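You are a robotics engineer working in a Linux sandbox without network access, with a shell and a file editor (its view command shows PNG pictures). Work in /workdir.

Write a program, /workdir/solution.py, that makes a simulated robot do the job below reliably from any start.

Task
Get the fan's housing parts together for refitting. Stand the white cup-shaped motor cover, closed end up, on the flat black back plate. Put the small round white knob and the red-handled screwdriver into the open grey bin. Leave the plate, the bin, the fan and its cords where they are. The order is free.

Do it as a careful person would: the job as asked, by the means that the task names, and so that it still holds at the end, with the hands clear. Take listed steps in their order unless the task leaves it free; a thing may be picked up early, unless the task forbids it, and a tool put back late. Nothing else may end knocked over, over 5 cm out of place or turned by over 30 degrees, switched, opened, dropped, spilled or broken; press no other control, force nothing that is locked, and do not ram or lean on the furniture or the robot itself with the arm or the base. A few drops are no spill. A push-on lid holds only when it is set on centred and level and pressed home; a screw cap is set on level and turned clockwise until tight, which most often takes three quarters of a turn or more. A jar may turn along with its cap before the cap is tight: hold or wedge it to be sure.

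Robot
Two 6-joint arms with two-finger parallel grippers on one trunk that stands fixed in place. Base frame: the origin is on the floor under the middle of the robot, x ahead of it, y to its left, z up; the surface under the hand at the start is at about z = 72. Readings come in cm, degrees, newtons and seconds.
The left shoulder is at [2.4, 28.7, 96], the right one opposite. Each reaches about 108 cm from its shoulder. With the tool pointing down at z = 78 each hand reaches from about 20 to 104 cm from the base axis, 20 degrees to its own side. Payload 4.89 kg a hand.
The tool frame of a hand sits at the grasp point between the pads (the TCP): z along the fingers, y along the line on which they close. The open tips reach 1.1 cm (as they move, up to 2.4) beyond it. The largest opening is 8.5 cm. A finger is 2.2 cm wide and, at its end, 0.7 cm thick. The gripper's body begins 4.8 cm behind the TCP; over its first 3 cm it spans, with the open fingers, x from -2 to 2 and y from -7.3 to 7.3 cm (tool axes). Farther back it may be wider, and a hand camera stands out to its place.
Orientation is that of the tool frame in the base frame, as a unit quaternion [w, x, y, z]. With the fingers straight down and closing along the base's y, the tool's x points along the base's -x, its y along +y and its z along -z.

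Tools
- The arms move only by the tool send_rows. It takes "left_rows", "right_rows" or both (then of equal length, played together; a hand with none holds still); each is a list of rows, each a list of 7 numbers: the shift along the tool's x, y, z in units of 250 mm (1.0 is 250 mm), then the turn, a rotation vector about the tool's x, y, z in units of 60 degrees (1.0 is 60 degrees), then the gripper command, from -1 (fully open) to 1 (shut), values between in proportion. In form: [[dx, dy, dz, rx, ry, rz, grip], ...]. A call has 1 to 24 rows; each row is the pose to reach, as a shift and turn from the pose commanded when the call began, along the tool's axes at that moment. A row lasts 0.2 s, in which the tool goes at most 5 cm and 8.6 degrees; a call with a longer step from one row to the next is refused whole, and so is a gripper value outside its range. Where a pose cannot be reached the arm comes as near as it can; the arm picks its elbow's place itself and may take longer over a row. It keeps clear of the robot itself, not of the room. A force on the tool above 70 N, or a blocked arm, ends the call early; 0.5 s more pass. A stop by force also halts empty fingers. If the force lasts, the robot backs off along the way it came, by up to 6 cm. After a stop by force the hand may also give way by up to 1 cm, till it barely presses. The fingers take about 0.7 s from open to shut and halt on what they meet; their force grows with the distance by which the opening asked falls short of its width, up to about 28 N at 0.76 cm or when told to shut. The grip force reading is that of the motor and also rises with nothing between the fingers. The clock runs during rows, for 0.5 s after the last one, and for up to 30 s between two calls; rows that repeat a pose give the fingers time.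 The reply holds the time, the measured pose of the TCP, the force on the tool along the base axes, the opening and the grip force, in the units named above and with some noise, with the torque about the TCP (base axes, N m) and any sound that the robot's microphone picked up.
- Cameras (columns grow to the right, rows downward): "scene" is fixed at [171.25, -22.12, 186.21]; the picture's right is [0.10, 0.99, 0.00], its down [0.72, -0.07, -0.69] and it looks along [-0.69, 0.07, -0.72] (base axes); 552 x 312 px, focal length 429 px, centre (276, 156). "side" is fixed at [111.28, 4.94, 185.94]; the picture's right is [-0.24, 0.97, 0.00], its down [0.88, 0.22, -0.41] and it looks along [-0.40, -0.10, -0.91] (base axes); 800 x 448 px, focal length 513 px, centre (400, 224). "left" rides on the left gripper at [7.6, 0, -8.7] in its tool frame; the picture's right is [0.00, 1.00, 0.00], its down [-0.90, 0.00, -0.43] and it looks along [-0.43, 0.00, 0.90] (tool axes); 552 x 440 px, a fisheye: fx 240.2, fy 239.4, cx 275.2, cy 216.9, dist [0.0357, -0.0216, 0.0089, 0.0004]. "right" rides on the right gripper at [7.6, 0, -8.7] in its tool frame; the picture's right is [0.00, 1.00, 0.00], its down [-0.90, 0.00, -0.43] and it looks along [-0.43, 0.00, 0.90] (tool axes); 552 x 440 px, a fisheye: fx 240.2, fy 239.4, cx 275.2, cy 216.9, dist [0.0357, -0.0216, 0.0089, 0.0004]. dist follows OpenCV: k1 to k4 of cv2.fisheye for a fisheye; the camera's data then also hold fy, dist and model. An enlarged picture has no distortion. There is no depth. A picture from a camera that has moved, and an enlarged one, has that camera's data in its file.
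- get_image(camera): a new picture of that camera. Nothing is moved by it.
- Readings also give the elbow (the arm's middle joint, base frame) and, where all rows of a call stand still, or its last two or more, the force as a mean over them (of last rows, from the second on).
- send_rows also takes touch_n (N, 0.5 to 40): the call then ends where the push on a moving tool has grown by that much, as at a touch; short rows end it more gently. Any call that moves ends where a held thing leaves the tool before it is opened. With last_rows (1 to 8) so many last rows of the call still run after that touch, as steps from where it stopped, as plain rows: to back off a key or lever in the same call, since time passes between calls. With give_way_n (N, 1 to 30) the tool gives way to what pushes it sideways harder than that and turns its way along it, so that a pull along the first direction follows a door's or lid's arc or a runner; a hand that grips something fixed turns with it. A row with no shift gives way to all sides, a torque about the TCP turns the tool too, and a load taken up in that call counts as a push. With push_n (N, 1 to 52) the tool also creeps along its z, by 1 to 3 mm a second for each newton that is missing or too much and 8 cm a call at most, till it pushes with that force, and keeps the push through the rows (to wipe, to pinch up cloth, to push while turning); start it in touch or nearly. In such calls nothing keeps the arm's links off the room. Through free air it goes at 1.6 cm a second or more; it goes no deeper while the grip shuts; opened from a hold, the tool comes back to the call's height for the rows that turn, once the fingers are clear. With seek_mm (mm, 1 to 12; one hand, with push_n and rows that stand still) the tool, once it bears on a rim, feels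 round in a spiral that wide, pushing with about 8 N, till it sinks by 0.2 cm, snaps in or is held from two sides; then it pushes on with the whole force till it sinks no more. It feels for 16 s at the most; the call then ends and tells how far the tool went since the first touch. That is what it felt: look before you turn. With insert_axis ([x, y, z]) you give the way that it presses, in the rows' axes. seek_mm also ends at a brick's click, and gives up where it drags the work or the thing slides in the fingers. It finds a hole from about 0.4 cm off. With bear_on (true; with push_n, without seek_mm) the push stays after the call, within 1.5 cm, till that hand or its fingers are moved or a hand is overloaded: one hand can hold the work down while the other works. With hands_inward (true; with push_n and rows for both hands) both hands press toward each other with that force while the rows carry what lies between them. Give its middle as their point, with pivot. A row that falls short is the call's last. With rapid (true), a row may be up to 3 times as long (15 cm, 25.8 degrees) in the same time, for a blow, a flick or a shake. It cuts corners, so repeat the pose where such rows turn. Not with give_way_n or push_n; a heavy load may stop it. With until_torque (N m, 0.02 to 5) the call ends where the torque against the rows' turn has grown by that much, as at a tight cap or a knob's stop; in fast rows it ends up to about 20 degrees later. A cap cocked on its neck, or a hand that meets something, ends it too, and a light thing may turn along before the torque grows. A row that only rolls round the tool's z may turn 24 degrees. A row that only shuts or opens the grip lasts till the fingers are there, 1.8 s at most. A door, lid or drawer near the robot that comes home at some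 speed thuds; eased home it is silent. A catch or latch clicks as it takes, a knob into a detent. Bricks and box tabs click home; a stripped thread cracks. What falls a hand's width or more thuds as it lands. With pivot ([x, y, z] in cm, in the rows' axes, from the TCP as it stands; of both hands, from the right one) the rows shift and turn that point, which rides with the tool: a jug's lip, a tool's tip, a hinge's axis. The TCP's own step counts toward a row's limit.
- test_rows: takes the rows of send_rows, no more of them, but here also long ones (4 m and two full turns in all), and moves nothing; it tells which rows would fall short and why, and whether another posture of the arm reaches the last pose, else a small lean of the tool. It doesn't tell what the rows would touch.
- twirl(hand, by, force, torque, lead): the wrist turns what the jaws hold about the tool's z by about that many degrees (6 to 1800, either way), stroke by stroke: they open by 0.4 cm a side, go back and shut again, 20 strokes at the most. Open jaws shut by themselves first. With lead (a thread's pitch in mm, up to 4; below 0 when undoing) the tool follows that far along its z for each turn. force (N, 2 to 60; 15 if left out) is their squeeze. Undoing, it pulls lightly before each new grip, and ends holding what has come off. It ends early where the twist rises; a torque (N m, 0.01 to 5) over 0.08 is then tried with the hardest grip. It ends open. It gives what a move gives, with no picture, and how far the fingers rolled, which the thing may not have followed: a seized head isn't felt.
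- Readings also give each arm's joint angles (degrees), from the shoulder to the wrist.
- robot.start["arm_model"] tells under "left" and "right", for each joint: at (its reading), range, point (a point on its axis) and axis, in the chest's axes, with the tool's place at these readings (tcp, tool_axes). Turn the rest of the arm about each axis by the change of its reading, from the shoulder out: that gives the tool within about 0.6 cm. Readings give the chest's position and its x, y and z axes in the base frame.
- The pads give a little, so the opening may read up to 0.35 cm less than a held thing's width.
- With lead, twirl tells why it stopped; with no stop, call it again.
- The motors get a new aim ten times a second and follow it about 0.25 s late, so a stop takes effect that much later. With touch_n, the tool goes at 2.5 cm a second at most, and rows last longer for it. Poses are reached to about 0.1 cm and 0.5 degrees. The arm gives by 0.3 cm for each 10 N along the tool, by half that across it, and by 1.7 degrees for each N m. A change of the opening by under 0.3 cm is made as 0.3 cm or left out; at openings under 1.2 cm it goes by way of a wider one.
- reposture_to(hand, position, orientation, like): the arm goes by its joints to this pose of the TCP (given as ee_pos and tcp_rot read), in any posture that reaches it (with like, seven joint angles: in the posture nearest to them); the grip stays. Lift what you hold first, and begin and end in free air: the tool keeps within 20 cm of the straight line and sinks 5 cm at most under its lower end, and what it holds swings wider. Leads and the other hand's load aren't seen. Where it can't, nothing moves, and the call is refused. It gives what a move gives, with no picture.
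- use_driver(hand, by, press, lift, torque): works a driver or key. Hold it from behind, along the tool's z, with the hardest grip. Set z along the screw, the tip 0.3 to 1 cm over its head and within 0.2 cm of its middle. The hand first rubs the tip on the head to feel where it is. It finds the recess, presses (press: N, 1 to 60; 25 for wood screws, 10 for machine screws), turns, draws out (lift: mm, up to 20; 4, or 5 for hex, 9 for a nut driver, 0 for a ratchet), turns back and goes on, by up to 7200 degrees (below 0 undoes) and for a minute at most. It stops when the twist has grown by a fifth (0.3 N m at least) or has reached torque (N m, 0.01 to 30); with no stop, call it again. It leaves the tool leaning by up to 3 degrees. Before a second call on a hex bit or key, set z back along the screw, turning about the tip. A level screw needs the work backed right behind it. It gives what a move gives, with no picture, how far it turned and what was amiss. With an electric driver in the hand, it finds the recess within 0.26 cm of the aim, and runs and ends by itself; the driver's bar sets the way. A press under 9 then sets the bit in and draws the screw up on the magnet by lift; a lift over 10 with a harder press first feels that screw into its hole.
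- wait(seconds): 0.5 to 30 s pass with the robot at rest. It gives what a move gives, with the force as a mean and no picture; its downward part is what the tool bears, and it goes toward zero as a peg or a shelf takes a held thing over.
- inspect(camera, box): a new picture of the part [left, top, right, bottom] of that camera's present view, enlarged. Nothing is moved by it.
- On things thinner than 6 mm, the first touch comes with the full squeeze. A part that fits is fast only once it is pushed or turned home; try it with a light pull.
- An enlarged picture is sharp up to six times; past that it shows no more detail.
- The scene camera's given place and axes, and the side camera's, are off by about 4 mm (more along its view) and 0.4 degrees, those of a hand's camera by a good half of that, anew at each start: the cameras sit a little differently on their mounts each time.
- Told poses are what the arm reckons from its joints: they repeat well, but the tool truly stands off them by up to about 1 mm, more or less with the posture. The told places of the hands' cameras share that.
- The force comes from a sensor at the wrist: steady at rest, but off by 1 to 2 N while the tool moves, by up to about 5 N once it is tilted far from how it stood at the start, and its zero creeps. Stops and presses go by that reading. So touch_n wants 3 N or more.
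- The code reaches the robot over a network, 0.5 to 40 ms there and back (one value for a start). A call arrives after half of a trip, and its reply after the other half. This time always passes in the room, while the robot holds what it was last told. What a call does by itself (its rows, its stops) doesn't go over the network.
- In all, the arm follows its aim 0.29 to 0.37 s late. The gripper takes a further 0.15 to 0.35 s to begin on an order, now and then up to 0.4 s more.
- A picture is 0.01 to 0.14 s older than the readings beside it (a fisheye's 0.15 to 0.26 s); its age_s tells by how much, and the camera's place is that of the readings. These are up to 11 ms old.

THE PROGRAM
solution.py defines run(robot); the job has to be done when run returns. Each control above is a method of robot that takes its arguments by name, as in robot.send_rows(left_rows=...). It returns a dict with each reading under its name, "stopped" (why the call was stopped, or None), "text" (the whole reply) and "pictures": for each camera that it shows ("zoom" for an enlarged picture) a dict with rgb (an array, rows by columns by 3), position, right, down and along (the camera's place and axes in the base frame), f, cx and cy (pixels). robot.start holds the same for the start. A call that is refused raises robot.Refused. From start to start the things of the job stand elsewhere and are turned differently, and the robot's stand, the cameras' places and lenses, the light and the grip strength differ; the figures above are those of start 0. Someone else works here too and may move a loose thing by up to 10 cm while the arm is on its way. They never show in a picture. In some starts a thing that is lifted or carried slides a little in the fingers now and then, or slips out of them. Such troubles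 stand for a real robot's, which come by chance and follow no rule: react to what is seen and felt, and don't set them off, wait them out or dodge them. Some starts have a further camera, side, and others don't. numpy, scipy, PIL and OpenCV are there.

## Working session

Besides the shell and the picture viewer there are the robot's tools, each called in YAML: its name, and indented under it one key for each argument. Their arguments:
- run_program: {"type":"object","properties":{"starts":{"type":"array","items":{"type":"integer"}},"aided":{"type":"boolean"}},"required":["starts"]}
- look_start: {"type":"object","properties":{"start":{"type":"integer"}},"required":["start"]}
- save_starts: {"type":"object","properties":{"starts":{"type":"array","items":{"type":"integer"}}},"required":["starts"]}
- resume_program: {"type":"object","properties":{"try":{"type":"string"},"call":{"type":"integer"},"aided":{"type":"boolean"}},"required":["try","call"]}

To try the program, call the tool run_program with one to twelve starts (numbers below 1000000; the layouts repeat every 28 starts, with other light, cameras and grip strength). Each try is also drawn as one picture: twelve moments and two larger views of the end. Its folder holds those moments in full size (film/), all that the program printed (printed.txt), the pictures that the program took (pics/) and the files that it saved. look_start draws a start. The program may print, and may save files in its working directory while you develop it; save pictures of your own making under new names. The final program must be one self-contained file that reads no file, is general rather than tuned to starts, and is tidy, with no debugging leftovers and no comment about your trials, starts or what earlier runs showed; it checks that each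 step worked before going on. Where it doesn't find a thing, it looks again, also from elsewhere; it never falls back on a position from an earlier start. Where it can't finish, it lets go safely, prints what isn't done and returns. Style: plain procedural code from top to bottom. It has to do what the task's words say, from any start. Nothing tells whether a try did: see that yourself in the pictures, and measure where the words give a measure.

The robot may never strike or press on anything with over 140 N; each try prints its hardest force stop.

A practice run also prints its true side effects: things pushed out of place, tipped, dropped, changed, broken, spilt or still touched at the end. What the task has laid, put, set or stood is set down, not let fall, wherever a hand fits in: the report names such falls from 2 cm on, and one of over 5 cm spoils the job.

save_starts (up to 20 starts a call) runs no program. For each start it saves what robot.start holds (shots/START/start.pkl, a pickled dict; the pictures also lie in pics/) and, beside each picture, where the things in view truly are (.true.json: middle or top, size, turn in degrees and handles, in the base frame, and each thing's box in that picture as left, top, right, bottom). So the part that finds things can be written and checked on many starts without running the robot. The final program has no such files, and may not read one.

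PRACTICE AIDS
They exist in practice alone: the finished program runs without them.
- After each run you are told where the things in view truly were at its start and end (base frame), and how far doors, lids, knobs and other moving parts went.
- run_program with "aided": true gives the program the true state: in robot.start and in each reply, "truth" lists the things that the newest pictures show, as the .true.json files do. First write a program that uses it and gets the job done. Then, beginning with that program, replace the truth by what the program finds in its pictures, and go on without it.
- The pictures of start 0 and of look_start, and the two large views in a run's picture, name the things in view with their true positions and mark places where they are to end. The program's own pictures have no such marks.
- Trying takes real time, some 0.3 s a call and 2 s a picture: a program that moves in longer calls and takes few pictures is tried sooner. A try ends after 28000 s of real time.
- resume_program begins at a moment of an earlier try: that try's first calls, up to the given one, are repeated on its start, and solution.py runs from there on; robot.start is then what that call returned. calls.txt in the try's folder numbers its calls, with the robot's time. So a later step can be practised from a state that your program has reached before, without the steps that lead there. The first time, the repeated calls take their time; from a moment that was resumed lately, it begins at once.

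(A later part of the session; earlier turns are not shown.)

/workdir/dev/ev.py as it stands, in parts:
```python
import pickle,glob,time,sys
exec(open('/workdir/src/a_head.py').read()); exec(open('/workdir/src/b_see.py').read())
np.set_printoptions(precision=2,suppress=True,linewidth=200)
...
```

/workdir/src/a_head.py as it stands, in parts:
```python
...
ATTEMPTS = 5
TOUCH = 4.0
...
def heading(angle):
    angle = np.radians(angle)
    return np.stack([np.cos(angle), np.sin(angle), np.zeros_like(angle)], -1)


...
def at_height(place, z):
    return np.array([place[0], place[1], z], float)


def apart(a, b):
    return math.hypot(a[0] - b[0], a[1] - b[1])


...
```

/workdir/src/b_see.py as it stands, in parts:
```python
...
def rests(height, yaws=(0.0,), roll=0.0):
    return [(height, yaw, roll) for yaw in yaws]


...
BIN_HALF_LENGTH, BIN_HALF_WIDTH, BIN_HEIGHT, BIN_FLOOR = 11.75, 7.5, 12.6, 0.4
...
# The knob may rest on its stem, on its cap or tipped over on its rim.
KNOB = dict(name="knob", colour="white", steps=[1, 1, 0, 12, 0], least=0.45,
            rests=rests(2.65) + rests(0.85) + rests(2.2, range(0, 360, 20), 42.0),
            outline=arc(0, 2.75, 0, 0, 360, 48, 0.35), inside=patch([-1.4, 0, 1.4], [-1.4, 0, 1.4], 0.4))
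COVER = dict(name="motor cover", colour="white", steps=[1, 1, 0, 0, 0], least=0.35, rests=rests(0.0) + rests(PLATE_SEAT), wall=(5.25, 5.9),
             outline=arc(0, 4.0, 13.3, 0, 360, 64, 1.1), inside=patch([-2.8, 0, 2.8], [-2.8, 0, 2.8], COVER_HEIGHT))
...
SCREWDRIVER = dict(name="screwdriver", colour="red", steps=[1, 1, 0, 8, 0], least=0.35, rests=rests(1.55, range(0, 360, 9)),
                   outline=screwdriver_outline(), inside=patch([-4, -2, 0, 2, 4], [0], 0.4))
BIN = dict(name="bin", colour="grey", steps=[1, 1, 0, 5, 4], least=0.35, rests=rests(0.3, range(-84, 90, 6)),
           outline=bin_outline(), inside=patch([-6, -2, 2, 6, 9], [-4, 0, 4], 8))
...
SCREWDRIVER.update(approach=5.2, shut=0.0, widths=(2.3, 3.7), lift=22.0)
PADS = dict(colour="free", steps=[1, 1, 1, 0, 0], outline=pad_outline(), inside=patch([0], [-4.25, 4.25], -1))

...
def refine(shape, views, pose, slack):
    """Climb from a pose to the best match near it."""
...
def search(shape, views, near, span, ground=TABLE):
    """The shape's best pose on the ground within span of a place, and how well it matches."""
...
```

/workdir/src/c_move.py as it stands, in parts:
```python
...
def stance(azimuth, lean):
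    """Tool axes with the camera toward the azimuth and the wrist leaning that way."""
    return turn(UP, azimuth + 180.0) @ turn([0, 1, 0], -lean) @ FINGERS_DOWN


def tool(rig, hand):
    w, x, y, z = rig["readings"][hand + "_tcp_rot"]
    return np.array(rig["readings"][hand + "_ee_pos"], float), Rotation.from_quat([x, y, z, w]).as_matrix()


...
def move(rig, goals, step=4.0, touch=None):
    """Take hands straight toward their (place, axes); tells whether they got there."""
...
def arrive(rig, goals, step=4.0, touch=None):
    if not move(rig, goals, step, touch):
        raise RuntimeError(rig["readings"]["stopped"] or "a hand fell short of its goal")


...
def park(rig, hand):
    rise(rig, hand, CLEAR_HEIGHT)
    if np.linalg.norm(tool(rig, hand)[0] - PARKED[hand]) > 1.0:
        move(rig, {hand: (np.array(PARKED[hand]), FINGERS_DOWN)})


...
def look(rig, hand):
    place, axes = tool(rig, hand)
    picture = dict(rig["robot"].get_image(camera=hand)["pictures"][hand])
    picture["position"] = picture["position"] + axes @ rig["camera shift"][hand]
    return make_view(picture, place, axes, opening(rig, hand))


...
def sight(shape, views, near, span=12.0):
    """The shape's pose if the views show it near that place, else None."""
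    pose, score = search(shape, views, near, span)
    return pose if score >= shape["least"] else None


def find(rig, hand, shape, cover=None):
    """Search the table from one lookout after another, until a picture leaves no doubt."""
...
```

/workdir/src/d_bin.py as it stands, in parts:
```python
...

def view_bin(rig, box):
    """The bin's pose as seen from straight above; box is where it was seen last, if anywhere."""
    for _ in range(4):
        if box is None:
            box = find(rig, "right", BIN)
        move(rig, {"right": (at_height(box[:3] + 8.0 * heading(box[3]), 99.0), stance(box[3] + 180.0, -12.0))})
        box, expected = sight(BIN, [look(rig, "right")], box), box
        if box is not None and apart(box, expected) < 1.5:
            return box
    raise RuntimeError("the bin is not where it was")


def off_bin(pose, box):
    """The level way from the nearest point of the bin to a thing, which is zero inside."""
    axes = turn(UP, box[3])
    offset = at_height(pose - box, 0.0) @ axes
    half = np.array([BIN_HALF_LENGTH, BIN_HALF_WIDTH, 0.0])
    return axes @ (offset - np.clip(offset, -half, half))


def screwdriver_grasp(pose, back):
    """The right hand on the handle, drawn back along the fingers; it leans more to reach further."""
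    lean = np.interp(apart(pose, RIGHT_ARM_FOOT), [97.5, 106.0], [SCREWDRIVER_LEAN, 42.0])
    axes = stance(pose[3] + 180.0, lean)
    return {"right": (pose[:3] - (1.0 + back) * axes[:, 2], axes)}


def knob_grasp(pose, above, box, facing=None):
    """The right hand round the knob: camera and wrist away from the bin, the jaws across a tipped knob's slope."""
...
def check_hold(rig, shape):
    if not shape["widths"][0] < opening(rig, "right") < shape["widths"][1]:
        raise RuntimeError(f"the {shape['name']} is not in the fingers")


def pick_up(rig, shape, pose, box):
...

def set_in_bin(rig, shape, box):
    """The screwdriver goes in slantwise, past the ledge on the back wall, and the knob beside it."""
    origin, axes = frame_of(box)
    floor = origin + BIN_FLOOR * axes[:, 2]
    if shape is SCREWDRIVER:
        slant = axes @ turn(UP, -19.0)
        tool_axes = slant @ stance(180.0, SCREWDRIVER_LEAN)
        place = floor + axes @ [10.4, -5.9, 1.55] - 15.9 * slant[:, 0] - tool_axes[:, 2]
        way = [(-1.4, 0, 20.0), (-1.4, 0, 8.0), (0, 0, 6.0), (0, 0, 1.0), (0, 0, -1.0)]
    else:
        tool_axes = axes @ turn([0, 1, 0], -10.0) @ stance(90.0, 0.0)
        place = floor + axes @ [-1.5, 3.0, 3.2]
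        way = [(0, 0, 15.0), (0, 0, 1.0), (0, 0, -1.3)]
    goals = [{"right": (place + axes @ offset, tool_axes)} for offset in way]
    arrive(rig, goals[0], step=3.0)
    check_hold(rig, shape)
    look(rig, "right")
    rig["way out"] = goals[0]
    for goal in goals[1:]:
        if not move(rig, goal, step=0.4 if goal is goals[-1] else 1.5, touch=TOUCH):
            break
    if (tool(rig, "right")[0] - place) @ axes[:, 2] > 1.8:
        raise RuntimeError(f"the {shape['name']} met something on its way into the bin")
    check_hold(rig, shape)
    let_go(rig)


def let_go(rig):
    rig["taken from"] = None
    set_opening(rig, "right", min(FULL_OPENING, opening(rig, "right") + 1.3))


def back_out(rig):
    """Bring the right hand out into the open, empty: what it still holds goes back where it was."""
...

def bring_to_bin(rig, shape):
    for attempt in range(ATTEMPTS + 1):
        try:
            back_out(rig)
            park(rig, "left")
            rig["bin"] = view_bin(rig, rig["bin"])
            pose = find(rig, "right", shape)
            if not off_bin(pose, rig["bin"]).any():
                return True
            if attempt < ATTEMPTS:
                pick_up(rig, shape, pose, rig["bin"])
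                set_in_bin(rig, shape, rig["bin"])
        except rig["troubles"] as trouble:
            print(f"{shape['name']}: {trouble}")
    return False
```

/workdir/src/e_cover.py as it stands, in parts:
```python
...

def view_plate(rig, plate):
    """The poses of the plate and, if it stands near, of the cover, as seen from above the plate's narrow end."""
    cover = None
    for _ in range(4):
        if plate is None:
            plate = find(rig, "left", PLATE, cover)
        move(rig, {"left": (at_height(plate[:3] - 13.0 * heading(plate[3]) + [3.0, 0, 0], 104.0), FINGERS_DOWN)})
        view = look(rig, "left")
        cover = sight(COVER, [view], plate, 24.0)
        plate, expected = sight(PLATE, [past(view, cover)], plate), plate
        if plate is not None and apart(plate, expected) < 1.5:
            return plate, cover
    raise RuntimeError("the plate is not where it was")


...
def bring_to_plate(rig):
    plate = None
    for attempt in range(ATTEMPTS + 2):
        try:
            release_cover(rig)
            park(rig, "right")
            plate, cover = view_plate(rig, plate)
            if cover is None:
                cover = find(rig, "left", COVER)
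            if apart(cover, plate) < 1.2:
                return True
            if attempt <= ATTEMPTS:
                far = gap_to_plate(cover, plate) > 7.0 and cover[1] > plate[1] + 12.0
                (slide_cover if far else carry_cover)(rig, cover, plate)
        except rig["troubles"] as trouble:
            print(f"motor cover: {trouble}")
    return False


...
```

```bash
cd /workdir; cp -r src src_v2; python - <<'EOF'
import re
def sub(f,a,b):
    s=open(f).read(); assert s.count(a)==1,(f,a,s.count(a)); open(f,'w').write(s.replace(a,b))
f='src/b_see.py'
sub(f,'steps=[1, 1, 0, 12, 0], least=0.45,','steps=[1, 1, 0, 12, 0], least=0.5,')
sub(f,'steps=[1, 1, 0, 0, 0], least=0.35, rests=rests(0.0)','steps=[1, 1, 0, 0, 0], least=0.42, rests=rests(0.0)')
f='src/e_cover.py'
sub(f,'''def view_plate(rig, plate):
    """The poses of the plate and, if it stands near, of the cover, as seen from above the plate's narrow end."""
    cover = None
    for _ in range(4):''','''def view_plate(rig, plate, cover):
    """The poses of the plate and of the cover, as seen from above the plate's narrow end."""
    for _ in range(4):''')
sub(f,'''        cover = sight(COVER, [view], plate, 24.0)
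''','''        closer = sight(COVER, [view], cover, 2.0)
        cover = cover if closer is None else closer
''')
sub(f,'''            plate, cover = view_plate(rig, plate)
            if cover is None:
                cover = find(rig, "left", COVER)
''','''            plate, cover = view_plate(rig, plate, find(rig, "left", COVER))
''')
f='src/d_bin.py'
sub(f,'''def view_bin(rig, box):
    """The bin's pose as seen from straight above; box is where it was seen last, if anywhere."""
    for _ in range(4):
        if box is None:
            box = find(rig, "right", BIN)
        move(rig, {"right": (at_height(box[:3] + 8.0 * heading(box[3]), 99.0), stance(box[3] + 180.0, -12.0))})
        box, expected = sight(BIN, [look(rig, "right")], box), box
        if box is not None and apart(box, expected) < 1.5:
            return box
    raise RuntimeError("the bin is not where it was")
''','''def view_bin(rig, box):
    """The bin's pose and two views into it; box is where it was seen last, if anywhere."""
    for _ in range(4):
        if box is None:
            box = find(rig, "right", BIN)
        views = []
        for ahead, z, lean in ((8.0, 99.0, -12.0), (-8.0, 101.0, 0.0)):
            move(rig, {"right": (at_height(box[:3] + ahead * heading(box[3]), z), stance(box[3] + 180.0, lean))})
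            views.append(look(rig, "right"))
        box, expected = sight(BIN, views, box), box
        if box is not None and apart(box, expected) < 1.5:
            return box, views
    raise RuntimeError("the bin is not where it was")


def recheck_bin(rig, box):
    """The bin's pose as seen past the load, which changes only if another place clearly fits better."""
    shape = dict(BIN, colour="free", steps=[1, 1, 0, 5, 0], rests=rests(0.3, box[3] + np.arange(-12, 13, 6), box[4]))
    views = [look(rig, "right")]
    pose, score = search(shape, views, box, 11.0)
    moved = pose is not None and apart(pose, box) > 1.5 and score > refine(shape, views, box, 0.15)[1] + 0.1
    return pose if moved else box


def lies_in_bin(shape, views, box):
    pose, score = search(dict(shape, **shape["in bin"]), views, box, BIN_HALF_LENGTH, box[2] + BIN_FLOOR)
    return score >= 0.35 and not off_bin(pose, box).any()
''')
sub(f,'''def set_in_bin(rig, shape, box):
    """The screwdriver goes in slantwise, past the ledge on the back wall, and the knob beside it."""
''','''def way_into_bin(shape, box):
    """The screwdriver goes in slantwise, past the ledge on the back wall, and the knob beside it."""
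''')
sub(f,'''        way = [(0, 0, 15.0), (0, 0, 1.0), (0, 0, -1.3)]
    goals = [{"right": (place + axes @ offset, tool_axes)} for offset in way]
    arrive(rig, goals[0], step=3.0)
    check_hold(rig, shape)
    look(rig, "right")
    rig["way out"] = goals[0]
    for goal in goals[1:]:
        if not move(rig, goal, step=0.4 if goal is goals[-1] else 1.5, touch=TOUCH):
            break
    if (tool(rig, "right")[0] - place) @ axes[:, 2] > 1.8:
''','''        way = [(0, 0, 15.0), (0, 0, 1.0), (0, 0, -1.3)]
    return [{"right": (place + axes @ offset, tool_axes)} for offset in way]


def set_in_bin(rig, shape, box):
    for _ in range(3):
        goals = way_into_bin(shape, box)
        arrive(rig, goals[0], step=3.0)
        check_hold(rig, shape)
        box, expected = recheck_bin(rig, box), box
        if box is expected:
            break
    else:
        raise RuntimeError("the bin is not where it was")
    rig["way out"] = goals[0]
    for goal in goals[1:]:
        if not move(rig, goal, step=0.4 if goal is goals[-1] else 1.5, touch=TOUCH):
            break
    if tool(rig, "right")[0][2] > goals[-2]["right"][0][2] + 0.8:
''')
sub(f,'''def bring_to_bin(rig, shape):
    for attempt in range(ATTEMPTS + 1):
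        try:
            back_out(rig)
            park(rig, "left")
            rig["bin"] = view_bin(rig, rig["bin"])
            pose = find(rig, "right", shape)
            if not off_bin(pose, rig["bin"]).any():
                return True
            if attempt < ATTEMPTS:
                pick_up(rig, shape, pose, rig["bin"])
                set_in_bin(rig, shape, rig["bin"])
''','''def bring_to_bin(rig, shape):
    set_down = False
    for attempt in range(ATTEMPTS + 1):
        try:
            back_out(rig)
            park(rig, "left")
            rig["bin"], views = view_bin(rig, rig["bin"])
            if lies_in_bin(shape, views, rig["bin"]) and set_down:
                return True
            pose = find(rig, "right", shape)
            if not off_bin(pose, rig["bin"]).any():
                return True
            if attempt < ATTEMPTS:
                set_down = False
                pick_up(rig, shape, pose, rig["bin"])
                set_in_bin(rig, shape, rig["bin"])
                set_down = True
''')
f='src/b_see.py'
sub(f,'''PADS = dict(''','''KNOB["in bin"] = dict(steps=[1, 1, 1, 12, 12])
SCREWDRIVER["in bin"] = dict(steps=[1, 1, 1, 8, 0])
PADS = dict(''')
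EOF
dev/mk.sh; cat dev/sum.py
```

```text
848 solution.py
exec(open('/workdir/dev/base.py').read())
import collections
S=collections.defaultdict(list)
for d in sorted(sum([glob.glob('/workdir/runs/'+a) for a in sys.argv[1:]],[])):
    if not os.path.exists(d+'/log.pkl'): continue
    L=rd(d); who=None; tag=d.split('/')[-1].replace('_start','/')
    for i,e in enumerate(L):
        if e[0]=='move':
            who=next(w for w in e[1] if w not in ('move','arrive','nudge'))
            st=e[2]['stopped']
            if st and not (who=='set_in_bin' and 'as much' in st and e[2]['right_ee_pos'][2]<77): print(tag,i,who,e[2]['right_ee_pos'],e[2]['left_ee_pos'],st[:110])
        if e[0]=='fit' and e[7] is not None:
            er=err(e[3],e[7]); dist=99 if er is None else np.hypot(*er[:2])
            S[e[1],who,len(e[2]),bool(dist<2.0)].append((e[4],dist,f'{tag}#{i}'))
for k in sorted(S,key=str):
    v=S[k]; lo=min(v); hi=max(v); w=max(v,key=lambda x:x[1])
    if k[3]: print(*k[:3],f'n={len(v)} score min {lo[0]:.2f} ({lo[2]}) med {np.median([x[0] for x in v]):.2f}; err med {np.median([x[1] for x in v]):.2f} max {w[1]:.2f} ({w[2]})')
    else: print('   FALSE',*k[:3],f'n={len(v)} max score {hi[0]:.2f} ({hi[2]})')
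```

run_program:
  starts: [46,49,50,51,52,53,54,55]
  aided: true

```text
start 46: the program ran to its end; ended at 224 s after 117 calls; force stops 0; side effects: none; picture: runs/016_start46/film.png
truly, at the start (base frame, cm): motor cover middle [47.6, 33.7, 79.3], turned 37.0 degrees; back plate middle [44.6, 0.8, 72.4], turned 10.0 degrees; speed knob middle [41.4, -24.9, 73.7], turned -85.0 degrees; parts bin middle [52.4, -45.1, 78.7], turned -89.0 degrees; cross-head screwdriver middle [82.5, -24.4, 73.3], turned 93.0 degrees
truly, at the end (base frame, cm): motor cover middle [45.3, -5.4, 79.8], turned 32.0 degrees; back plate middle [44.6, 0.8, 72.4], turned 10.0 degrees; speed knob middle [50.5, -41.3, 74.3], turned -78.0 degrees; parts bin middle [52.3, -44.8, 78.6], turned -89.0 degrees; cross-head screwdriver middle [52.6, -47.4, 74.0], turned 72.0 degrees
truly, parts that move: fan base turns from -8 (shut) to 25 (open) degrees: 0 at the start, 0 to 0 on the way, 0 at the end; fan rotor turns from 0 (shut) to 360 (open) degrees: 0 at the start, 0 to 0 on the way, 0 at the end; swivel neck turns from -40 (shut) to 40 (open) degrees: -24.6 at the start, -24.6 to -24.6 on the way, -24.6 at the end
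Done.

start 49: the program ran to its end; ended at 267 s after 145 calls; force stops 0; side effects: none; picture: runs/016_start49/film.png
truly, at the start (base frame, cm): motor cover middle [75.0, 48.9, 79.3], turned -81.0 degrees; back plate middle [67.0, 22.3, 72.4], turned 25.0 degrees; speed knob middle [68.4, -11.9, 73.7], turned 130.0 degrees; parts bin middle [72.4, -30.1, 78.7], turned -89.0 degrees; cross-head screwdriver middle [102.5, -9.4, 73.3], turned 93.0 degrees
truly, at the end (base frame, cm): motor cover middle [69.8, 16.4, 79.8], turned -85.0 degrees; back plate middle [67.0, 22.3, 72.4], turned 25.0 degrees; speed knob middle [70.2, -26.6, 74.3], turned 136.0 degrees; parts bin middle [72.3, -29.8, 78.6], turned -89.0 degrees; cross-head screwdriver middle [72.6, -32.3, 74.0], turned 72.0 degrees
truly, parts that move: fan base turns from -8 (shut) to 25 (open) degrees: 0 at the start, 0 to 0 on the way, 0 at the end; fan rotor turns from 0 (shut) to 360 (open) degrees: 0 at the start, 0 to 0 on the way, 0 at the end; swivel neck turns from -40 (shut) to 40 (open) degrees: -24.6 at the start, -24.6 to -24.6 on the way, -24.6 at the end
motor cover: the motor cover is not where it was
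Done.

start 50: the program ran to its end; ended at 221 s after 115 calls; force stops 0; side effects: none; picture: runs/016_start50/film.png
truly, at the start (base frame, cm): motor cover middle [61.4, 38.3, 79.3], turned -45.0 degrees; back plate middle [56.1, 7.1, 72.4], turned -100.0 degrees; speed knob middle [46.3, -9.3, 73.7], turned -53.0 degrees; parts bin middle [62.4, -35.1, 78.7], turned -89.0 degrees; cross-head screwdriver middle [92.5, -14.4, 73.3], turned 93.0 degrees; pivot bolt middle [78.3, 8.9, 72.5], turned -93.0 degrees; swing cord toggle middle [86.1, -20.0, 72.5], turned -98.0 degrees
truly, at the end (base frame, cm): motor cover middle [49.9, 8.1, 79.8], turned -44.0 degrees; back plate middle [56.1, 7.1, 72.4], turned -100.0 degrees; speed knob middle [60.5, -31.7, 74.5], turned -50.0 degrees; parts bin middle [62.5, -35.0, 78.6], turned -89.0 degrees; cross-head screwdriver middle [62.6, -37.2, 73.9], turned 72.0 degrees
truly, parts that move: fan rotor turns from 0 (shut) to 360 (open) degrees: 0 at the start, 0 to 0 on the way, 0 at the end; fan base turns from -8 (shut) to 25 (open) degrees: 0 at the start, 0 to 0 on the way, 0 at the end; swivel neck turns from -40 (shut) to 40 (open) degrees: -24.6 at the start, -24.6 to -24.6 on the way, -24.6 at the end
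Done.

start 51: the program ran to its end; ended at 194 s after 104 calls; force stops 1, the hardest at 70 N; side effects: none; picture: runs/016_start51/film.png
truly, at the start (base frame, cm): motor cover middle [58.8, 51.6, 79.3], turned -79.0 degrees; back plate middle [48.3, 5.1, 72.4], turned 58.0 degrees; speed knob middle [47.1, -13.1, 73.7], turned 33.0 degrees; parts bin middle [57.4, -30.1, 78.7], turned -89.0 degrees; cross-head screwdriver middle [87.5, -9.4, 73.3], turned 93.0 degrees; front guard middle [94.3, 17.9, 93.0], turned 18.0 degrees
truly, at the end (base frame, cm): motor cover middle [58.8, 51.6, 79.3], turned -79.0 degrees; back plate middle [48.3, 5.1, 72.4], turned 58.0 degrees; speed knob middle [55.5, -26.1, 74.4], turned 54.0 degrees; parts bin middle [57.4, -29.8, 78.6], turned -89.0 degrees; cross-head screwdriver middle [57.7, -32.2, 74.0], turned 72.0 degrees
truly, parts that move: fan base turns from -8 (shut) to 25 (open) degrees: 0 at the start, 0 to 0 on the way, 0 at the end; fan rotor turns from 0 (shut) to 360 (open) degrees: 0 at the start, 0 to 0 on the way, 0 at the end; swivel neck turns from -40 (shut) to 40 (open) degrees: -24.6 at the start, -24.6 to -24.6 on the way, -24.6 at the end
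motor cover: stopped in row 18 (left hand): the force on the tool passed its limit at 70 N (the readings are from after the stop); the commanded pose is now the measured one
motor cover: stopped in row 4 (left hand): the force on the tool changed by as much as was asked; the commanded pose now lies on the row's line, as far along as the tool got
motor cover: stopped in row 2 (left hand): the force on the tool changed by as much as was asked; the commanded pose now lies on the row's line, as far along as the tool got
motor cover: stopped in row 1 (left hand): the force on the tool changed by as much as was asked; the commanded pose now lies on the row's line, as far along as the tool got
motor cover: stopped in row 2 (left hand): the force on the tool changed by as much as was asked; the commanded pose now lies on the row's line, as far along as the tool got
motor cover: stopped in row 2 (left hand): the force on the tool changed by as much as was asked; the commanded pose now lies on the row's line, as far along as the tool got
Not done: motor cover

start 52: the program ran to its end; ended at 279 s after 155 calls; force stops 0; side effects: none; picture: runs/016_start52/film.png
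truly, at the start (base frame, cm): motor cover middle [65.6, 31.5, 79.3], turned -87.0 degrees; back plate middle [62.2, 4.6, 72.4], turned 2.0 degrees; speed knob middle [56.3, -15.5, 73.7], turned -170.0 degrees; parts bin middle [67.4, -40.1, 78.7], turned -89.0 degrees; cross-head screwdriver middle [97.5, -19.4, 73.3], turned 93.0 degrees
truly, at the end (base frame, cm): motor cover middle [62.4, -1.6, 79.8], turned -89.0 degrees; back plate middle [62.2, 4.6, 72.4], turned 2.0 degrees; speed knob middle [66.3, -36.9, 74.6], turned -69.0 degrees; parts bin middle [67.6, -40.1, 78.6], turned -89.0 degrees; cross-head screwdriver middle [67.6, -42.2, 73.9], turned 72.0 degrees
truly, parts that move: clamp screw turns from 0 (shut) to 1440 (open) degrees: 720 at the start, 720 to 720 on the way, 720 at the end; fan rotor turns from 0 (shut) to 360 (open) degrees: 0 at the start, 0 to 0 on the way, 0 at the end; fan base turns from -8 (shut) to 25 (open) degrees: 0 at the start, 0 to 0 on the way, 0 at the end; swivel neck turns from -40 (shut) to 40 (open) degrees: -24.6 at the start, -24.6 to -24.6 on the way, -24.6 at the end
knob: the knob is not where it was
Done.

start 53: the program ran to its end; ended at 235 s after 123 calls; force stops 0; side effects: none; picture: runs/016_start53/film.png
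truly, at the start (base frame, cm): motor cover middle [70.8, 24.9, 79.3], turned -13.0 degrees; back plate middle [56.7, -3.7, 72.4], turned -11.0 degrees; speed knob middle [52.6, -28.4, 73.7], turned 16.0 degrees; parts bin middle [67.4, -45.1, 78.7], turned -89.0 degrees; cross-head screwdriver middle [97.5, -24.4, 73.3], turned 93.0 degrees
truly, at the end (base frame, cm): motor cover middle [55.6, -9.9, 79.8], turned -11.0 degrees; back plate middle [56.7, -3.7, 72.4], turned -11.0 degrees; speed knob middle [65.4, -41.5, 74.5], turned 21.0 degrees; parts bin middle [67.6, -45.0, 78.6], turned -89.0 degrees; cross-head screwdriver middle [67.7, -47.1, 73.9], turned 72.0 degrees
truly, parts that move: fan rotor turns from 0 (shut) to 360 (open) degrees: 0 at the start, 0 to 0 on the way, 0 at the end; fan base turns from -8 (shut) to 25 (open) degrees: 0 at the start, 0 to 0 on the way, 0 at the end; swivel neck turns from -40 (shut) to 40 (open) degrees: -24.6 at the start, -24.6 to -24.6 on the way, -24.6 at the end
Done.

start 54: the program ran to its end; ended at 240 s after 144 calls; force stops 0; side effects: none; picture: runs/016_start54/film.png
truly, at the start (base frame, cm): motor cover middle [72.5, 53.2, 79.3], turned -111.0 degrees; back plate middle [72.0, 11.0, 72.4], turned 0.0 degrees; speed knob middle [68.6, -10.4, 73.7], turned 153.0 degrees; parts bin middle [72.4, -30.1, 78.7], turned -89.0 degrees; cross-head screwdriver middle [102.5, -9.4, 73.3], turned 93.0 degrees
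truly, at the end (base frame, cm): motor cover middle [72.5, 53.2, 79.3], turned -111.0 degrees; back plate middle [72.0, 11.0, 72.4], turned 0.0 degrees; speed knob middle [71.3, -26.7, 74.5], turned -57.0 degrees; parts bin middle [72.3, -29.8, 78.6], turned -89.0 degrees; cross-head screwdriver middle [72.6, -32.2, 74.0], turned 72.0 degrees
truly, parts that move: fan base turns from -8 (shut) to 25 (open) degrees: 0 at the start, 0 to 0 on the way, 0 at the end; fan rotor turns from 0 (shut) to 360 (open) degrees: 0 at the start, 0 to 0 on the way, 0 at the end; swivel neck turns from -40 (shut) to 40 (open) degrees: -24.6 at the start, -24.6 to -24.6 on the way, -24.6 at the end
knob: the knob is not in the fingers
motor cover: the motor cover is nowhere in sight
motor cover: the motor cover is nowhere in sight
motor cover: the motor cover is nowhere in sight
motor cover: the motor cover is nowhere in sight
motor cover: the motor cover is nowhere in sight
motor cover: the motor cover is nowhere in sight
motor cover: the motor cover is nowhere in sight
Not done: motor cover

start 55: the program ran to its end; ended at 245 s after 130 calls; force stops 0; side effects: none; picture: runs/016_start55/film.png
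truly, at the start (base frame, cm): motor cover middle [58.4, 46.2, 79.3], turned -3.0 degrees; back plate middle [65.4, 17.2, 72.4], turned 33.0 degrees; speed knob middle [58.7, -26.7, 73.7], turned 76.0 degrees; parts bin middle [72.4, -40.1, 78.7], turned -89.0 degrees; cross-head screwdriver middle [102.5, -19.4, 73.3], turned 93.0 degrees
truly, at the end (base frame, cm): motor cover middle [68.6, 11.9, 79.8], turned -2.0 degrees; back plate middle [65.4, 17.2, 72.4], turned 33.0 degrees; speed knob middle [69.9, -36.3, 74.3], turned 72.0 degrees; parts bin middle [72.4, -39.7, 78.6], turned -89.0 degrees; cross-head screwdriver middle [72.5, -42.1, 74.0], turned 72.0 degrees
truly, parts that move: fan rotor turns from 0 (shut) to 360 (open) degrees: 0 at the start, 0 to 0 on the way, 0 at the end; fan base turns from -8 (shut) to 25 (open) degrees: 0 at the start, 0 to 0 on the way, 0 at the end; swivel neck turns from -40 (shut) to 40 (open) degrees: -24.6 at the start, -24.6 to -24.6 on the way, -24.6 at the end
motor cover: the motor cover is not where it was
Done.
```

```bash
cd /workdir; python dev/sum.py '016*'; echo; grep -n "" runs/016_start51/trace.txt | tail -45
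```

```text
016/51 84 hover_over [48.03, -30.01, 112.1] [57.67, 56.13, 99.55] stopped in row 18 (left hand): the force on the tool passed its limit at 70 N (the readings are from after the
016/51 95 come_down [48.08, -29.99, 112.07] [57.63, 57.17, 97.26] stopped in row 4 (left hand): the force on the tool changed by as much as was asked; the commanded pose now li
016/51 106 come_down [48.06, -30.0, 112.08] [57.74, 57.05, 99.54] stopped in row 2 (left hand): the force on the tool changed by as much as was asked; the commanded pose now li
016/51 117 come_down [48.08, -29.99, 112.07] [57.66, 57.14, 99.39] stopped in row 1 (left hand): the force on the tool changed by as much as was asked; the commanded pose now li
016/51 128 come_down [48.08, -30.0, 112.07] [57.73, 57.07, 99.26] stopped in row 2 (left hand): the force on the tool changed by as much as was asked; the commanded pose now li
016/51 139 come_down [48.07, -29.99, 112.08] [57.8, 56.94, 99.21] stopped in row 2 (left hand): the force on the tool changed by as much as was asked; the commanded pose now li
   FALSE back plate find 1 n=1 max score 0.30 (016/53#79)
back plate find 1 n=7 score min 0.83 (016/50#79) med 0.85; err med 0.38 max 0.43 (016/52#111)
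back plate view_plate 1 n=27 score min 0.63 (016/50#144) med 0.83; err med 0.29 max 0.33 (016/49#95)
bin find 1 n=8 score min 0.50 (016/53#3) med 0.62; err med 0.27 max 1.20 (016/50#3)
bin set_in_bin 1 n=16 score min 0.49 (016/51#26) med 0.54; err med 0.17 max 0.59 (016/55#61)
bin view_bin 2 n=34 score min 0.50 (016/51#71) med 0.57; err med 0.12 max 0.34 (016/49#71)
   FALSE knob come_down 1 n=1 max score 0.54 (016/52#53)
knob come_down 1 n=10 score min 0.66 (016/53#53) med 0.71; err med 0.12 max 0.23 (016/54#74)
knob find 1 n=10 score min 0.72 (016/53#47) med 0.81; err med 0.34 max 0.87 (016/54#47)
knob hover_over 1 n=10 score min 0.65 (016/52#50) med 0.71; err med 0.13 max 0.25 (016/54#50)
   FALSE knob view_bin 2 n=10 max score 0.34 (016/50#44)
knob view_bin 2 n=8 score min 0.52 (016/55#72) med 0.60; err med 0.16 max 0.27 (016/54#93)
   FALSE motor cover come_down 1 n=1 max score 0.72 (016/55#89)
motor cover come_down 1 n=7 score min 0.63 (016/49#101) med 0.75; err med 0.24 max 0.44 (016/50#89)
motor cover come_down 2 n=6 score min 0.47 (016/49#150) med 0.56; err med 0.07 max 0.43 (016/49#150)
   FALSE motor cover find 1 n=49 max score 0.31 (016/54#187)
motor cover find 1 n=37 score min 0.31 (016/52#108) med 0.55; err med 0.38 max 1.04 (016/52#108)
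motor cover hover_over 1 n=13 score min 0.64 (016/51#138) med 0.69; err med 0.18 max 0.49 (016/50#86)
motor cover hover_over 2 n=6 score min 0.44 (016/49#146) med 0.52; err med 0.17 max 0.51 (016/49#146)
motor cover view_plate 1 n=27 score min 0.27 (016/49#120) med 0.65; err med 0.23 max 1.18 (016/49#120)
screwdriver come_down 1 n=8 score min 0.58 (016/46#18) med 0.59; err med 0.09 max 0.17 (016/54#18)
screwdriver find 1 n=8 score min 0.71 (016/50#12) med 0.75; err med 0.20 max 0.27 (016/52#12)
screwdriver hover_over 1 n=8 score min 0.63 (016/46#15) med 0.67; err med 0.11 max 0.22 (016/54#15)
   FALSE screwdriver view_bin 2 n=8 max score 0.00 (016/55#9)
screwdriver view_bin 2 n=8 score min 0.54 (016/46#38) med 0.61; err med 0.19 max 0.27 (016/46#38)

69:      see#87 motor cover [58.7 51.5 72.0 0.0 0.0] score 0.72 err [-0.09 -0.15 0.00 0.00 0.00] 0.6s
70:129.2 bring_to_plate/view_plate L[45.6 8.6 103.9] F[-0.8 0.3 -1.1] w8.52 
71:      see#90 motor cover [58.7 51.6 72.0 0.0 0.0] score 0.69 err [-0.07 0.01 0.00 0.00 0.00] 0.5s
72:      see#91 back plate [53.6 1.7 72.0 328.3 0.0] score 0.82 err [0.18 -0.17 0.00 0.31 0.00] 0.5s
73:133.8 slide_cover/hover_over L[57.6 57.2 99.4] F[0.1 -0.5 -1.3] w8.52 
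74:      see#94 motor cover [58.8 51.6 72.0 0.0 0.0] score 0.68 err [-0.04 0.01 0.00 0.00 0.00] 0.5s
75:135.8 come_down/arrive L[57.6 57.2 97.3] F[-1.9 -1.1 -1.3] w8.52 stopped in row 4 (left hand): the force on the tool changed by as much as was asked; the commanded pose now lies on the row's line, as far along as the tool got
76:139.7 bring_to_plate/find L[50.0 28.0 112.0] F[-0.7 -0.1 -0.5] w8.52 
77:      see#98 motor cover [58.7 51.5 72.0 0.0 0.0] score 0.72 err [-0.09 -0.11 0.00 0.00 0.00] 0.6s
78:142.4 bring_to_plate/view_plate L[45.5 8.6 104.0] F[-0.1 0.6 -0.9] w8.52 
79:      see#101 motor cover [58.8 51.6 72.0 0.0 0.0] score 0.69 err [-0.04 -0.05 0.00 0.00 0.00] 0.2s
80:      see#102 back plate [53.6 1.7 72.0 328.2 0.0] score 0.82 err [0.22 -0.22 0.00 0.19 0.00] 0.4s
81:146.9 slide_cover/hover_over L[57.7 57.0 99.6] F[-7.1 -7.3 -0.6] w8.44 
82:      see#105 motor cover [58.8 51.6 72.0 0.0 0.0] score 0.65 err [0.00 -0.05 0.00 0.00 0.00] 0.3s
83:148.2 come_down/arrive L[57.7 57.0 99.5] F[-4.3 -3.6 -0.6] w8.48 stopped in row 2 (left hand): the force on the tool changed by as much as was asked; the commanded pose now lies on the row's line, as far along as the tool got
84:152.0 bring_to_plate/find L[50.7 28.0 112.3] F[-1.0 -0.1 -0.8] w8.52 
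85:      see#109 motor cover [58.7 51.5 72.0 0.0 0.0] score 0.70 err [-0.07 -0.05 0.00 0.00 0.00] 0.9s
86:154.6 bring_to_plate/view_plate L[45.5 8.5 104.1] F[-0.4 0.5 0.1] w8.52 
87:      see#112 motor cover [58.7 51.6 72.0 0.0 0.0] score 0.68 err [-0.06 -0.04 0.00 0.00 0.00] 0.1s
88:      see#113 back plate [53.7 1.7 72.0 328.5 0.0] score 0.82 err [0.23 -0.21 0.00 0.50 0.00] 0.1s
89:159.2 slide_cover/hover_over L[57.6 57.2 99.4] F[-2.0 -0.3 -0.6] w8.52 
90:      see#116 motor cover [58.8 51.6 72.0 0.0 0.0] score 0.67 err [-0.02 0.00 0.00 0.00 0.00] 0.1s
91:160.4 come_down/arrive L[57.7 57.1 99.4] F[-0.3 -0.3 -1.1] w8.52 stopped in row 1 (left hand): the force on the tool changed by as much as was asked; the commanded pose now lies on the row's line, as far along as the tool got
92:164.2 bring_to_plate/find L[50.1 28.0 112.2] F[-0.1 0.0 -0.9] w8.52 
93:      see#120 motor cover [58.8 51.6 72.0 0.0 0.0] score 0.71 err [-0.04 -0.02 0.00 0.00 0.00] 0.5s
94:166.8 bring_to_plate/view_plate L[45.6 8.5 104.0] F[0.0 0.5 -0.2] w8.52 
95:      see#123 motor cover [58.8 51.5 72.0 0.0 0.0] score 0.68 err [-0.04 -0.06 0.00 0.00 0.00] 0.1s
96:      see#124 back plate [53.6 1.7 72.0 328.5 0.0] score 0.82 err [0.21 -0.17 0.00 0.50 0.00] 0.1s
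97:171.4 slide_cover/hover_over L[57.8 56.9 99.5] F[-8.3 -8.5 0.0] w8.44 
98:      see#127 motor cover [58.8 51.6 72.0 0.0 0.0] score 0.65 err [-0.04 -0.02 0.00 0.00 0.00] 0.2s
99:172.6 come_down/arrive L[57.7 57.1 99.3] F[-6.7 -3.1 -2.6] w8.44 stopped in row 2 (left hand): the force on the tool changed by as much as was asked; the commanded pose now lies on the row's line, as far along as the tool got
100:176.5 bring_to_plate/find L[50.6 28.0 112.2] F[0.0 -0.5 -0.9] w8.52 
101:      see#131 motor cover [58.7 51.5 72.0 0.0 0.0] score 0.70 err [-0.07 -0.06 0.00 0.00 0.00] 0.6s
102:179.1 bring_to_plate/view_plate L[45.6 8.5 104.0] F[-0.1 -0.2 -0.4] w8.52 
103:      see#134 motor cover [58.7 51.6 72.0 0.0 0.0] score 0.67 err [-0.10 -0.05 0.00 0.00 0.00] 0.1s
104:      see#135 back plate [53.6 1.7 72.0 328.2 0.0] score 0.83 err [0.18 -0.22 0.00 0.25 0.00] 0.1s
105:183.6 slide_cover/hover_over L[57.8 56.9 99.5] F[-10.8 -10.2 0.5] w8.44 
106:      see#138 motor cover [58.8 51.6 72.0 0.0 0.0] score 0.64 err [-0.01 -0.05 0.00 0.00 0.00] 0.1s
107:184.9 come_down/arrive L[57.8 56.9 99.2] F[-6.8 -3.8 -1.4] w8.44 stopped in row 2 (left hand): the force on the tool changed by as much as was asked; the commanded pose now lies on the row's line, as far along as the tool got
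108:188.7 bring_to_plate/find L[50.7 28.2 112.6] F[-0.1 0.8 -0.1] w8.52 
109:      see#142 motor cover [58.7 51.5 72.0 0.0 0.0] score 0.71 err [-0.07 -0.14 0.00 0.00 0.00] 0.7s
110:191.4 bring_to_plate/view_plate L[45.5 8.5 104.0] F[-0.4 -0.4 -0.3] w8.52 
111:      see#145 motor cover [58.7 51.5 72.0 0.0 0.0] score 0.68 err [-0.12 -0.13 0.00 0.00 0.00] 0.1s
112:      see#146 back plate [53.6 1.7 72.0 328.2 0.0] score 0.82 err [0.19 -0.22 0.00 0.19 0.00] 0.1s
113:193.7 run/park L[47.9 30.1 111.9] F[-0.2 -0.1 -0.3] w8.52 
```

```bash
cd /workdir; grep -n "" runs/016_start54/trace.txt | sed -n '28,125p'
```

```text
28:56.1 bring_to_bin/view_bin R[80.5 -29.7 99.0] F[-0.1 0.0 -0.1] w8.52 
29:57.9 bring_to_bin/view_bin R[64.4 -30.0 101.0] F[0.1 0.4 0.0] w8.52 
30:      see#37 bin [72.5 -29.9 72.3 0.7 3.1] score 0.59 err [-0.05 -0.13 -0.05 -0.31 0.10] 2.2s
31:      see#38 screwdriver [68.0 -30.9 74.2 -17.9 0.0] score 0.59 err [0.02 -0.19 -0.05 0.10 0.00] 0.7s
32:62.0 bring_to_bin/view_bin R[80.5 -29.9 99.0] F[0.0 0.7 -0.5] w8.52 
33:63.8 bring_to_bin/view_bin R[64.4 -30.0 100.9] F[-0.1 -0.1 0.0] w8.52 
34:      see#43 bin [72.4 -29.9 72.3 0.7 3.4] score 0.61 err [-0.14 -0.10 -0.05 -0.31 0.35] 2.0s
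35:      see#44 knob [72.8 -28.4 67.7 148.1 37.5] score 0.29 err [4.24 -17.96 -6.91 148.10 37.50] 1.7s
36:68.8 bring_to_bin/find R[52.1 -26.0 112.0] F[0.5 -0.1 0.4] w8.52 
37:      see#47 knob [69.3 -9.9 72.8 -1.0 0.0] score 0.80 err [0.73 0.49 -1.75 -1.05 0.00] 3.9s
38:75.0 pick_up/hover_over R[69.2 -9.8 91.0] F[0.0 -0.1 0.4] w8.52 
39:      see#50 knob [68.5 -10.6 74.7 -6.3 0.0] score 0.71 err [-0.06 -0.24 0.05 -6.30 0.00] 1.4s
40:80.0 come_down/arrive R[68.5 -10.7 82.3] F[-0.1 0.1 0.7] w8.52 
41:      see#53 knob [68.6 -10.6 74.7 2.1 0.0] score 0.70 err [-0.02 -0.16 0.05 2.10 0.00] 0.9s
42:83.7 come_down/arrive R[68.6 -10.5 76.2] F[-0.3 -0.1 0.5] w8.52 
43:84.8 pick_up/come_down R[68.5 -10.6 75.2] F[-0.3 0.0 0.5] w8.52 
44:86.8 pick_up/set_opening R[68.5 -10.6 75.2] F[-0.2 -0.1 0.2] w2.52 
45:88.4 let_go/set_opening R[68.5 -10.6 75.2] F[-0.3 0.1 0.5] w3.84 
46:91.0 bring_to_bin/back_out R[68.6 -10.6 92.2] F[-0.2 -0.3 -0.3] w3.84 
47:92.0 back_out/rise R[68.7 -10.5 94.1] F[0.0 0.2 -0.2] w3.84 
48:95.4 bring_to_bin/view_bin R[80.3 -29.9 98.9] F[-0.1 0.5 0.2] w8.52 
49:97.2 bring_to_bin/view_bin R[64.4 -29.9 101.1] F[0.1 0.2 0.3] w8.52 
50:      see#64 bin [72.5 -29.9 72.3 0.6 3.0] score 0.58 err [-0.05 -0.14 -0.05 -0.38 0.05] 3.6s
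51:      see#65 knob [75.4 -17.5 73.0 192.7 30.7] score 0.31 err [12.19 -11.49 0.20 -167.35 30.75] 1.7s
52:102.3 bring_to_bin/find R[51.9 -26.1 112.0] F[0.1 -0.1 0.1] w8.52 
53:      see#68 knob [63.0 -6.0 72.8 -6.1 0.0] score 0.81 err [-0.20 0.00 0.05 -6.15 0.00] 4.5s
54:108.6 pick_up/hover_over R[63.0 -6.0 91.0] F[-0.2 0.0 0.7] w8.52 
55:      see#71 knob [63.1 -6.0 72.8 1.9 0.0] score 0.75 err [-0.08 -0.05 0.05 1.95 0.00] 0.7s
56:114.0 come_down/arrive R[63.2 -6.0 81.0] F[-0.1 -0.2 0.6] w8.52 
57:      see#74 knob [63.1 -6.2 72.8 -0.3 0.0] score 0.73 err [-0.08 -0.21 0.05 -0.30 0.00] 0.3s
58:117.5 come_down/arrive R[63.2 -6.2 75.0] F[-0.3 -0.3 0.5] w8.52 
59:118.9 pick_up/come_down R[63.1 -6.2 74.0] F[-0.2 -0.4 0.5] w8.52 
60:120.7 pick_up/set_opening R[63.1 -6.2 74.0] F[0.0 -0.5 1.2] w6.21 
61:122.3 pick_up/arrive R[63.1 -6.3 77.9] F[0.0 0.0 -0.3] w6.21 
62:124.1 pick_up/arrive R[63.1 -6.2 90.0] F[-0.4 0.0 0.3] w6.21 
63:126.5 set_in_bin/arrive R[70.9 -27.9 91.1] F[-0.3 -0.1 0.0] w6.21 
64:      held#81 speed knob in tool [0.23 0.03 0.30] tilt 169
65:      see#82 bin [72.5 -29.6 72.3 0.8 3.0] score 0.56 err [0.00 0.16 -0.05 -0.25 0.05] 0.3s
66:133.2 bring_to_bin/set_in_bin R[71.0 -27.1 77.0] F[-0.2 -0.2 0.3] w6.21 
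67:135.2 bring_to_bin/set_in_bin R[70.9 -27.1 75.1] F[0.0 -0.4 1.2] w6.21 stopped in row 7 (right hand): the force on the tool changed by as much as was asked; the commanded pose now lies on the row's line, as far along as the tool go
68:137.0 let_go/set_opening R[70.9 -27.1 75.1] F[-0.2 -0.4 0.7] w7.56 
69:139.4 bring_to_bin/back_out R[70.9 -28.0 91.0] F[-0.4 -0.5 -0.3] w7.56 
70:140.6 back_out/rise R[70.4 -28.1 94.0] F[-0.3 -0.5 0.0] w7.56 
71:144.4 bring_to_bin/view_bin R[80.4 -29.9 99.0] F[-0.3 0.0 -0.1] w8.52 
72:147.1 bring_to_bin/view_bin R[64.5 -30.0 101.0] F[-0.3 0.0 0.2] w8.52 
73:      see#92 bin [72.3 -29.8 72.3 0.4 1.4] score 0.52 err [-0.04 -0.26 -0.05 -0.56 -0.60] 2.3s
74:      see#93 knob [71.1 -26.9 74.0 300.6 0.8] score 0.65 err [-0.16 -0.22 0.41 -59.35 -177.25] 1.1s
75:151.8 bring_to_plate/park R[48.0 -30.0 112.1] F[0.2 0.1 -0.3] w8.52 
76:152.8 bring_to_plate/find L[49.9 28.0 112.0] F[-0.6 -0.4 -0.1] w8.52 
77:      see#97 motor cover [53.7 49.1 72.0 0.0 0.0] score 0.30 err [-18.75 -4.08 0.00 0.00 0.00] 0.6s
78:155.4 bring_to_plate/find L[50.0 6.0 112.0] F[-0.1 0.5 -0.2] w8.52 
79:      see#100 motor cover [45.6 -22.8 72.0 0.0 0.0] score 0.30 err [-26.91 -75.95 0.00 0.00 0.00] 0.6s
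80:158.6 bring_to_plate/find L[48.0 40.1 108.0] F[-0.6 -0.2 -0.1] w8.52 
81:      see#103 motor cover [45.2 15.1 72.0 0.0 0.0] score 0.28 err [-27.34 -38.15 0.00 0.00 0.00] 0.5s
82:160.9 bring_to_plate/find L[44.1 22.0 103.9] F[-0.2 -0.6 -0.8] w8.52 
83:      see#106 motor cover [30.0 -2.8 72.6 0.0 0.0] score 0.24 err [-42.47 -55.96 0.60 0.00 0.00] 0.4s
84:162.9 bring_to_plate/find L[58.1 16.1 106.0] F[-0.9 -0.7 0.0] w8.52 
85:      see#109 motor cover [47.2 -10.4 72.6 0.0 0.0] score 0.25 err [-25.26 -63.58 0.60 0.00 0.00] 0.4s
86:165.0 bring_to_plate/find L[49.9 28.0 112.0] F[-0.9 -0.6 -0.7] w8.52 
87:      see#112 motor cover [53.5 49.1 72.6 0.0 0.0] score 0.28 err [-18.95 -4.14 0.60 0.00 0.00] 0.6s
88:167.8 bring_to_plate/find L[50.1 6.0 112.0] F[-0.9 1.0 -0.4] w8.52 
89:      see#115 motor cover [45.5 22.2 72.0 0.0 0.0] score 0.30 err [-27.01 -30.99 0.00 0.00 0.00] 0.5s
90:170.9 bring_to_plate/find L[47.9 40.0 107.9] F[-0.5 -0.9 0.2] w8.52 
91:      see#118 motor cover [55.5 61.9 72.6 0.0 0.0] score 0.25 err [-17.02 8.71 0.60 0.00 0.00] 0.5s
92:173.2 bring_to_plate/find L[44.0 22.0 104.1] F[-1.2 0.5 0.7] w8.52 
93:      see#121 motor cover [30.0 -3.0 72.6 0.0 0.0] score 0.25 err [-42.47 -56.20 0.60 0.00 0.00] 0.5s
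94:175.3 bring_to_plate/find L[58.1 16.0 106.0] F[-0.4 -0.7 0.4] w8.52 
95:      see#124 motor cover [47.3 -11.3 72.0 0.0 0.0] score 0.27 err [-25.21 -64.49 0.00 0.00 0.00] 0.5s
96:177.4 bring_to_plate/find L[50.0 28.0 112.0] F[-0.6 -0.3 -0.6] w8.52 
97:      see#127 motor cover [53.8 49.4 72.0 0.0 0.0] score 0.30 err [-18.71 -3.76 0.00 0.00 0.00] 0.6s
98:180.1 bring_to_plate/find L[49.9 6.0 112.0] F[-0.9 0.4 0.1] w8.52 
99:      see#130 motor cover [45.5 -22.7 72.0 0.0 0.0] score 0.31 err [-27.05 -75.90 0.00 0.00 0.00] 0.5s
100:183.2 bring_to_plate/find L[48.2 40.0 107.8] F[-1.1 -0.7 -0.5] w8.52 
101:      see#133 motor cover [56.5 64.4 72.6 0.0 0.0] score 0.26 err [-16.02 11.19 0.60 0.00 0.00] 0.5s
102:185.5 bring_to_plate/find L[44.0 22.0 104.0] F[0.0 0.7 -0.2] w8.52 
103:      see#136 motor cover [34.1 31.0 72.6 0.0 0.0] score 0.25 err [-38.41 -22.20 0.60 0.00 0.00] 0.5s
104:187.7 bring_to_plate/find L[58.0 16.0 106.0] F[-1.0 -0.1 -0.6] w8.52 
105:      see#139 motor cover [47.2 -10.4 72.6 0.0 0.0] score 0.25 err [-25.34 -63.62 0.60 0.00 0.00] 0.7s
106:189.8 bring_to_plate/find L[50.0 28.0 112.0] F[-0.1 -0.3 -0.6] w8.52 
107:      see#142 motor cover [53.8 49.5 72.0 0.0 0.0] score 0.28 err [-18.75 -3.73 0.00 0.00 0.00] 0.6s
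108:192.3 bring_to_plate/find L[50.0 6.0 112.0] F[-0.9 -0.3 0.0] w8.52 
109:      see#145 motor cover [45.6 -22.8 72.0 0.0 0.0] score 0.31 err [-26.94 -75.98 0.00 0.00 0.00] 0.6s
110:195.5 bring_to_plate/find L[48.1 40.0 108.0] F[-1.3 -0.9 -0.2] w8.52 
111:      see#148 motor cover [45.2 15.2 72.0 0.0 0.0] score 0.27 err [-27.29 -38.04 0.00 0.00 0.00] 0.5s
112:197.8 bring_to_plate/find L[44.0 22.0 104.1] F[0.2 0.4 0.0] w8.52 
113:      see#151 motor cover [34.7 32.3 72.0 0.0 0.0] score 0.27 err [-37.80 -20.94 0.00 0.00 0.00] 0.4s
114:199.9 bring_to_plate/find L[58.0 16.0 106.0] F[-1.4 -0.3 0.1] w8.52 
115:      see#154 motor cover [47.4 -10.7 72.6 0.0 0.0] score 0.25 err [-25.09 -63.91 0.60 0.00 0.00] 0.5s
116:202.0 bring_to_plate/find L[49.9 28.0 112.0] F[-0.2 -0.4 -0.3] w8.52 
117:      see#157 motor cover [53.5 48.9 72.6 0.0 0.0] score 0.29 err [-18.99 -4.26 0.60 0.00 0.00] 0.6s
118:204.8 bring_to_plate/find L[50.1 6.0 112.0] F[0.1 -0.3 -0.6] w8.52 
119:      see#160 motor cover [45.8 -22.6 72.0 0.0 0.0] score 0.30 err [-26.66 -75.75 0.00 0.00 0.00] 0.5s
120:207.9 bring_to_plate/find L[48.0 40.0 107.8] F[-1.2 -1.3 0.2] w8.52 
121:      see#163 motor cover [55.9 63.2 72.6 0.0 0.0] score 0.28 err [-16.59 10.01 0.60 0.00 0.00] 0.5s
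122:210.2 bring_to_plate/find L[44.0 22.0 104.1] F[0.2 0.0 -0.7] w8.52 
123:      see#166 motor cover [56.3 -0.7 72.6 0.0 0.0] score 0.24 err [-16.16 -53.88 0.60 0.00 0.00] 0.4s
124:212.3 bring_to_plate/find L[58.0 16.0 106.0] F[-0.5 -1.1 0.3] w8.52 
125:      see#169 motor cover [47.2 -10.8 72.6 0.0 0.0] score 0.25 err [-25.30 -64.04 0.60 0.00 0.00] 0.4s
```

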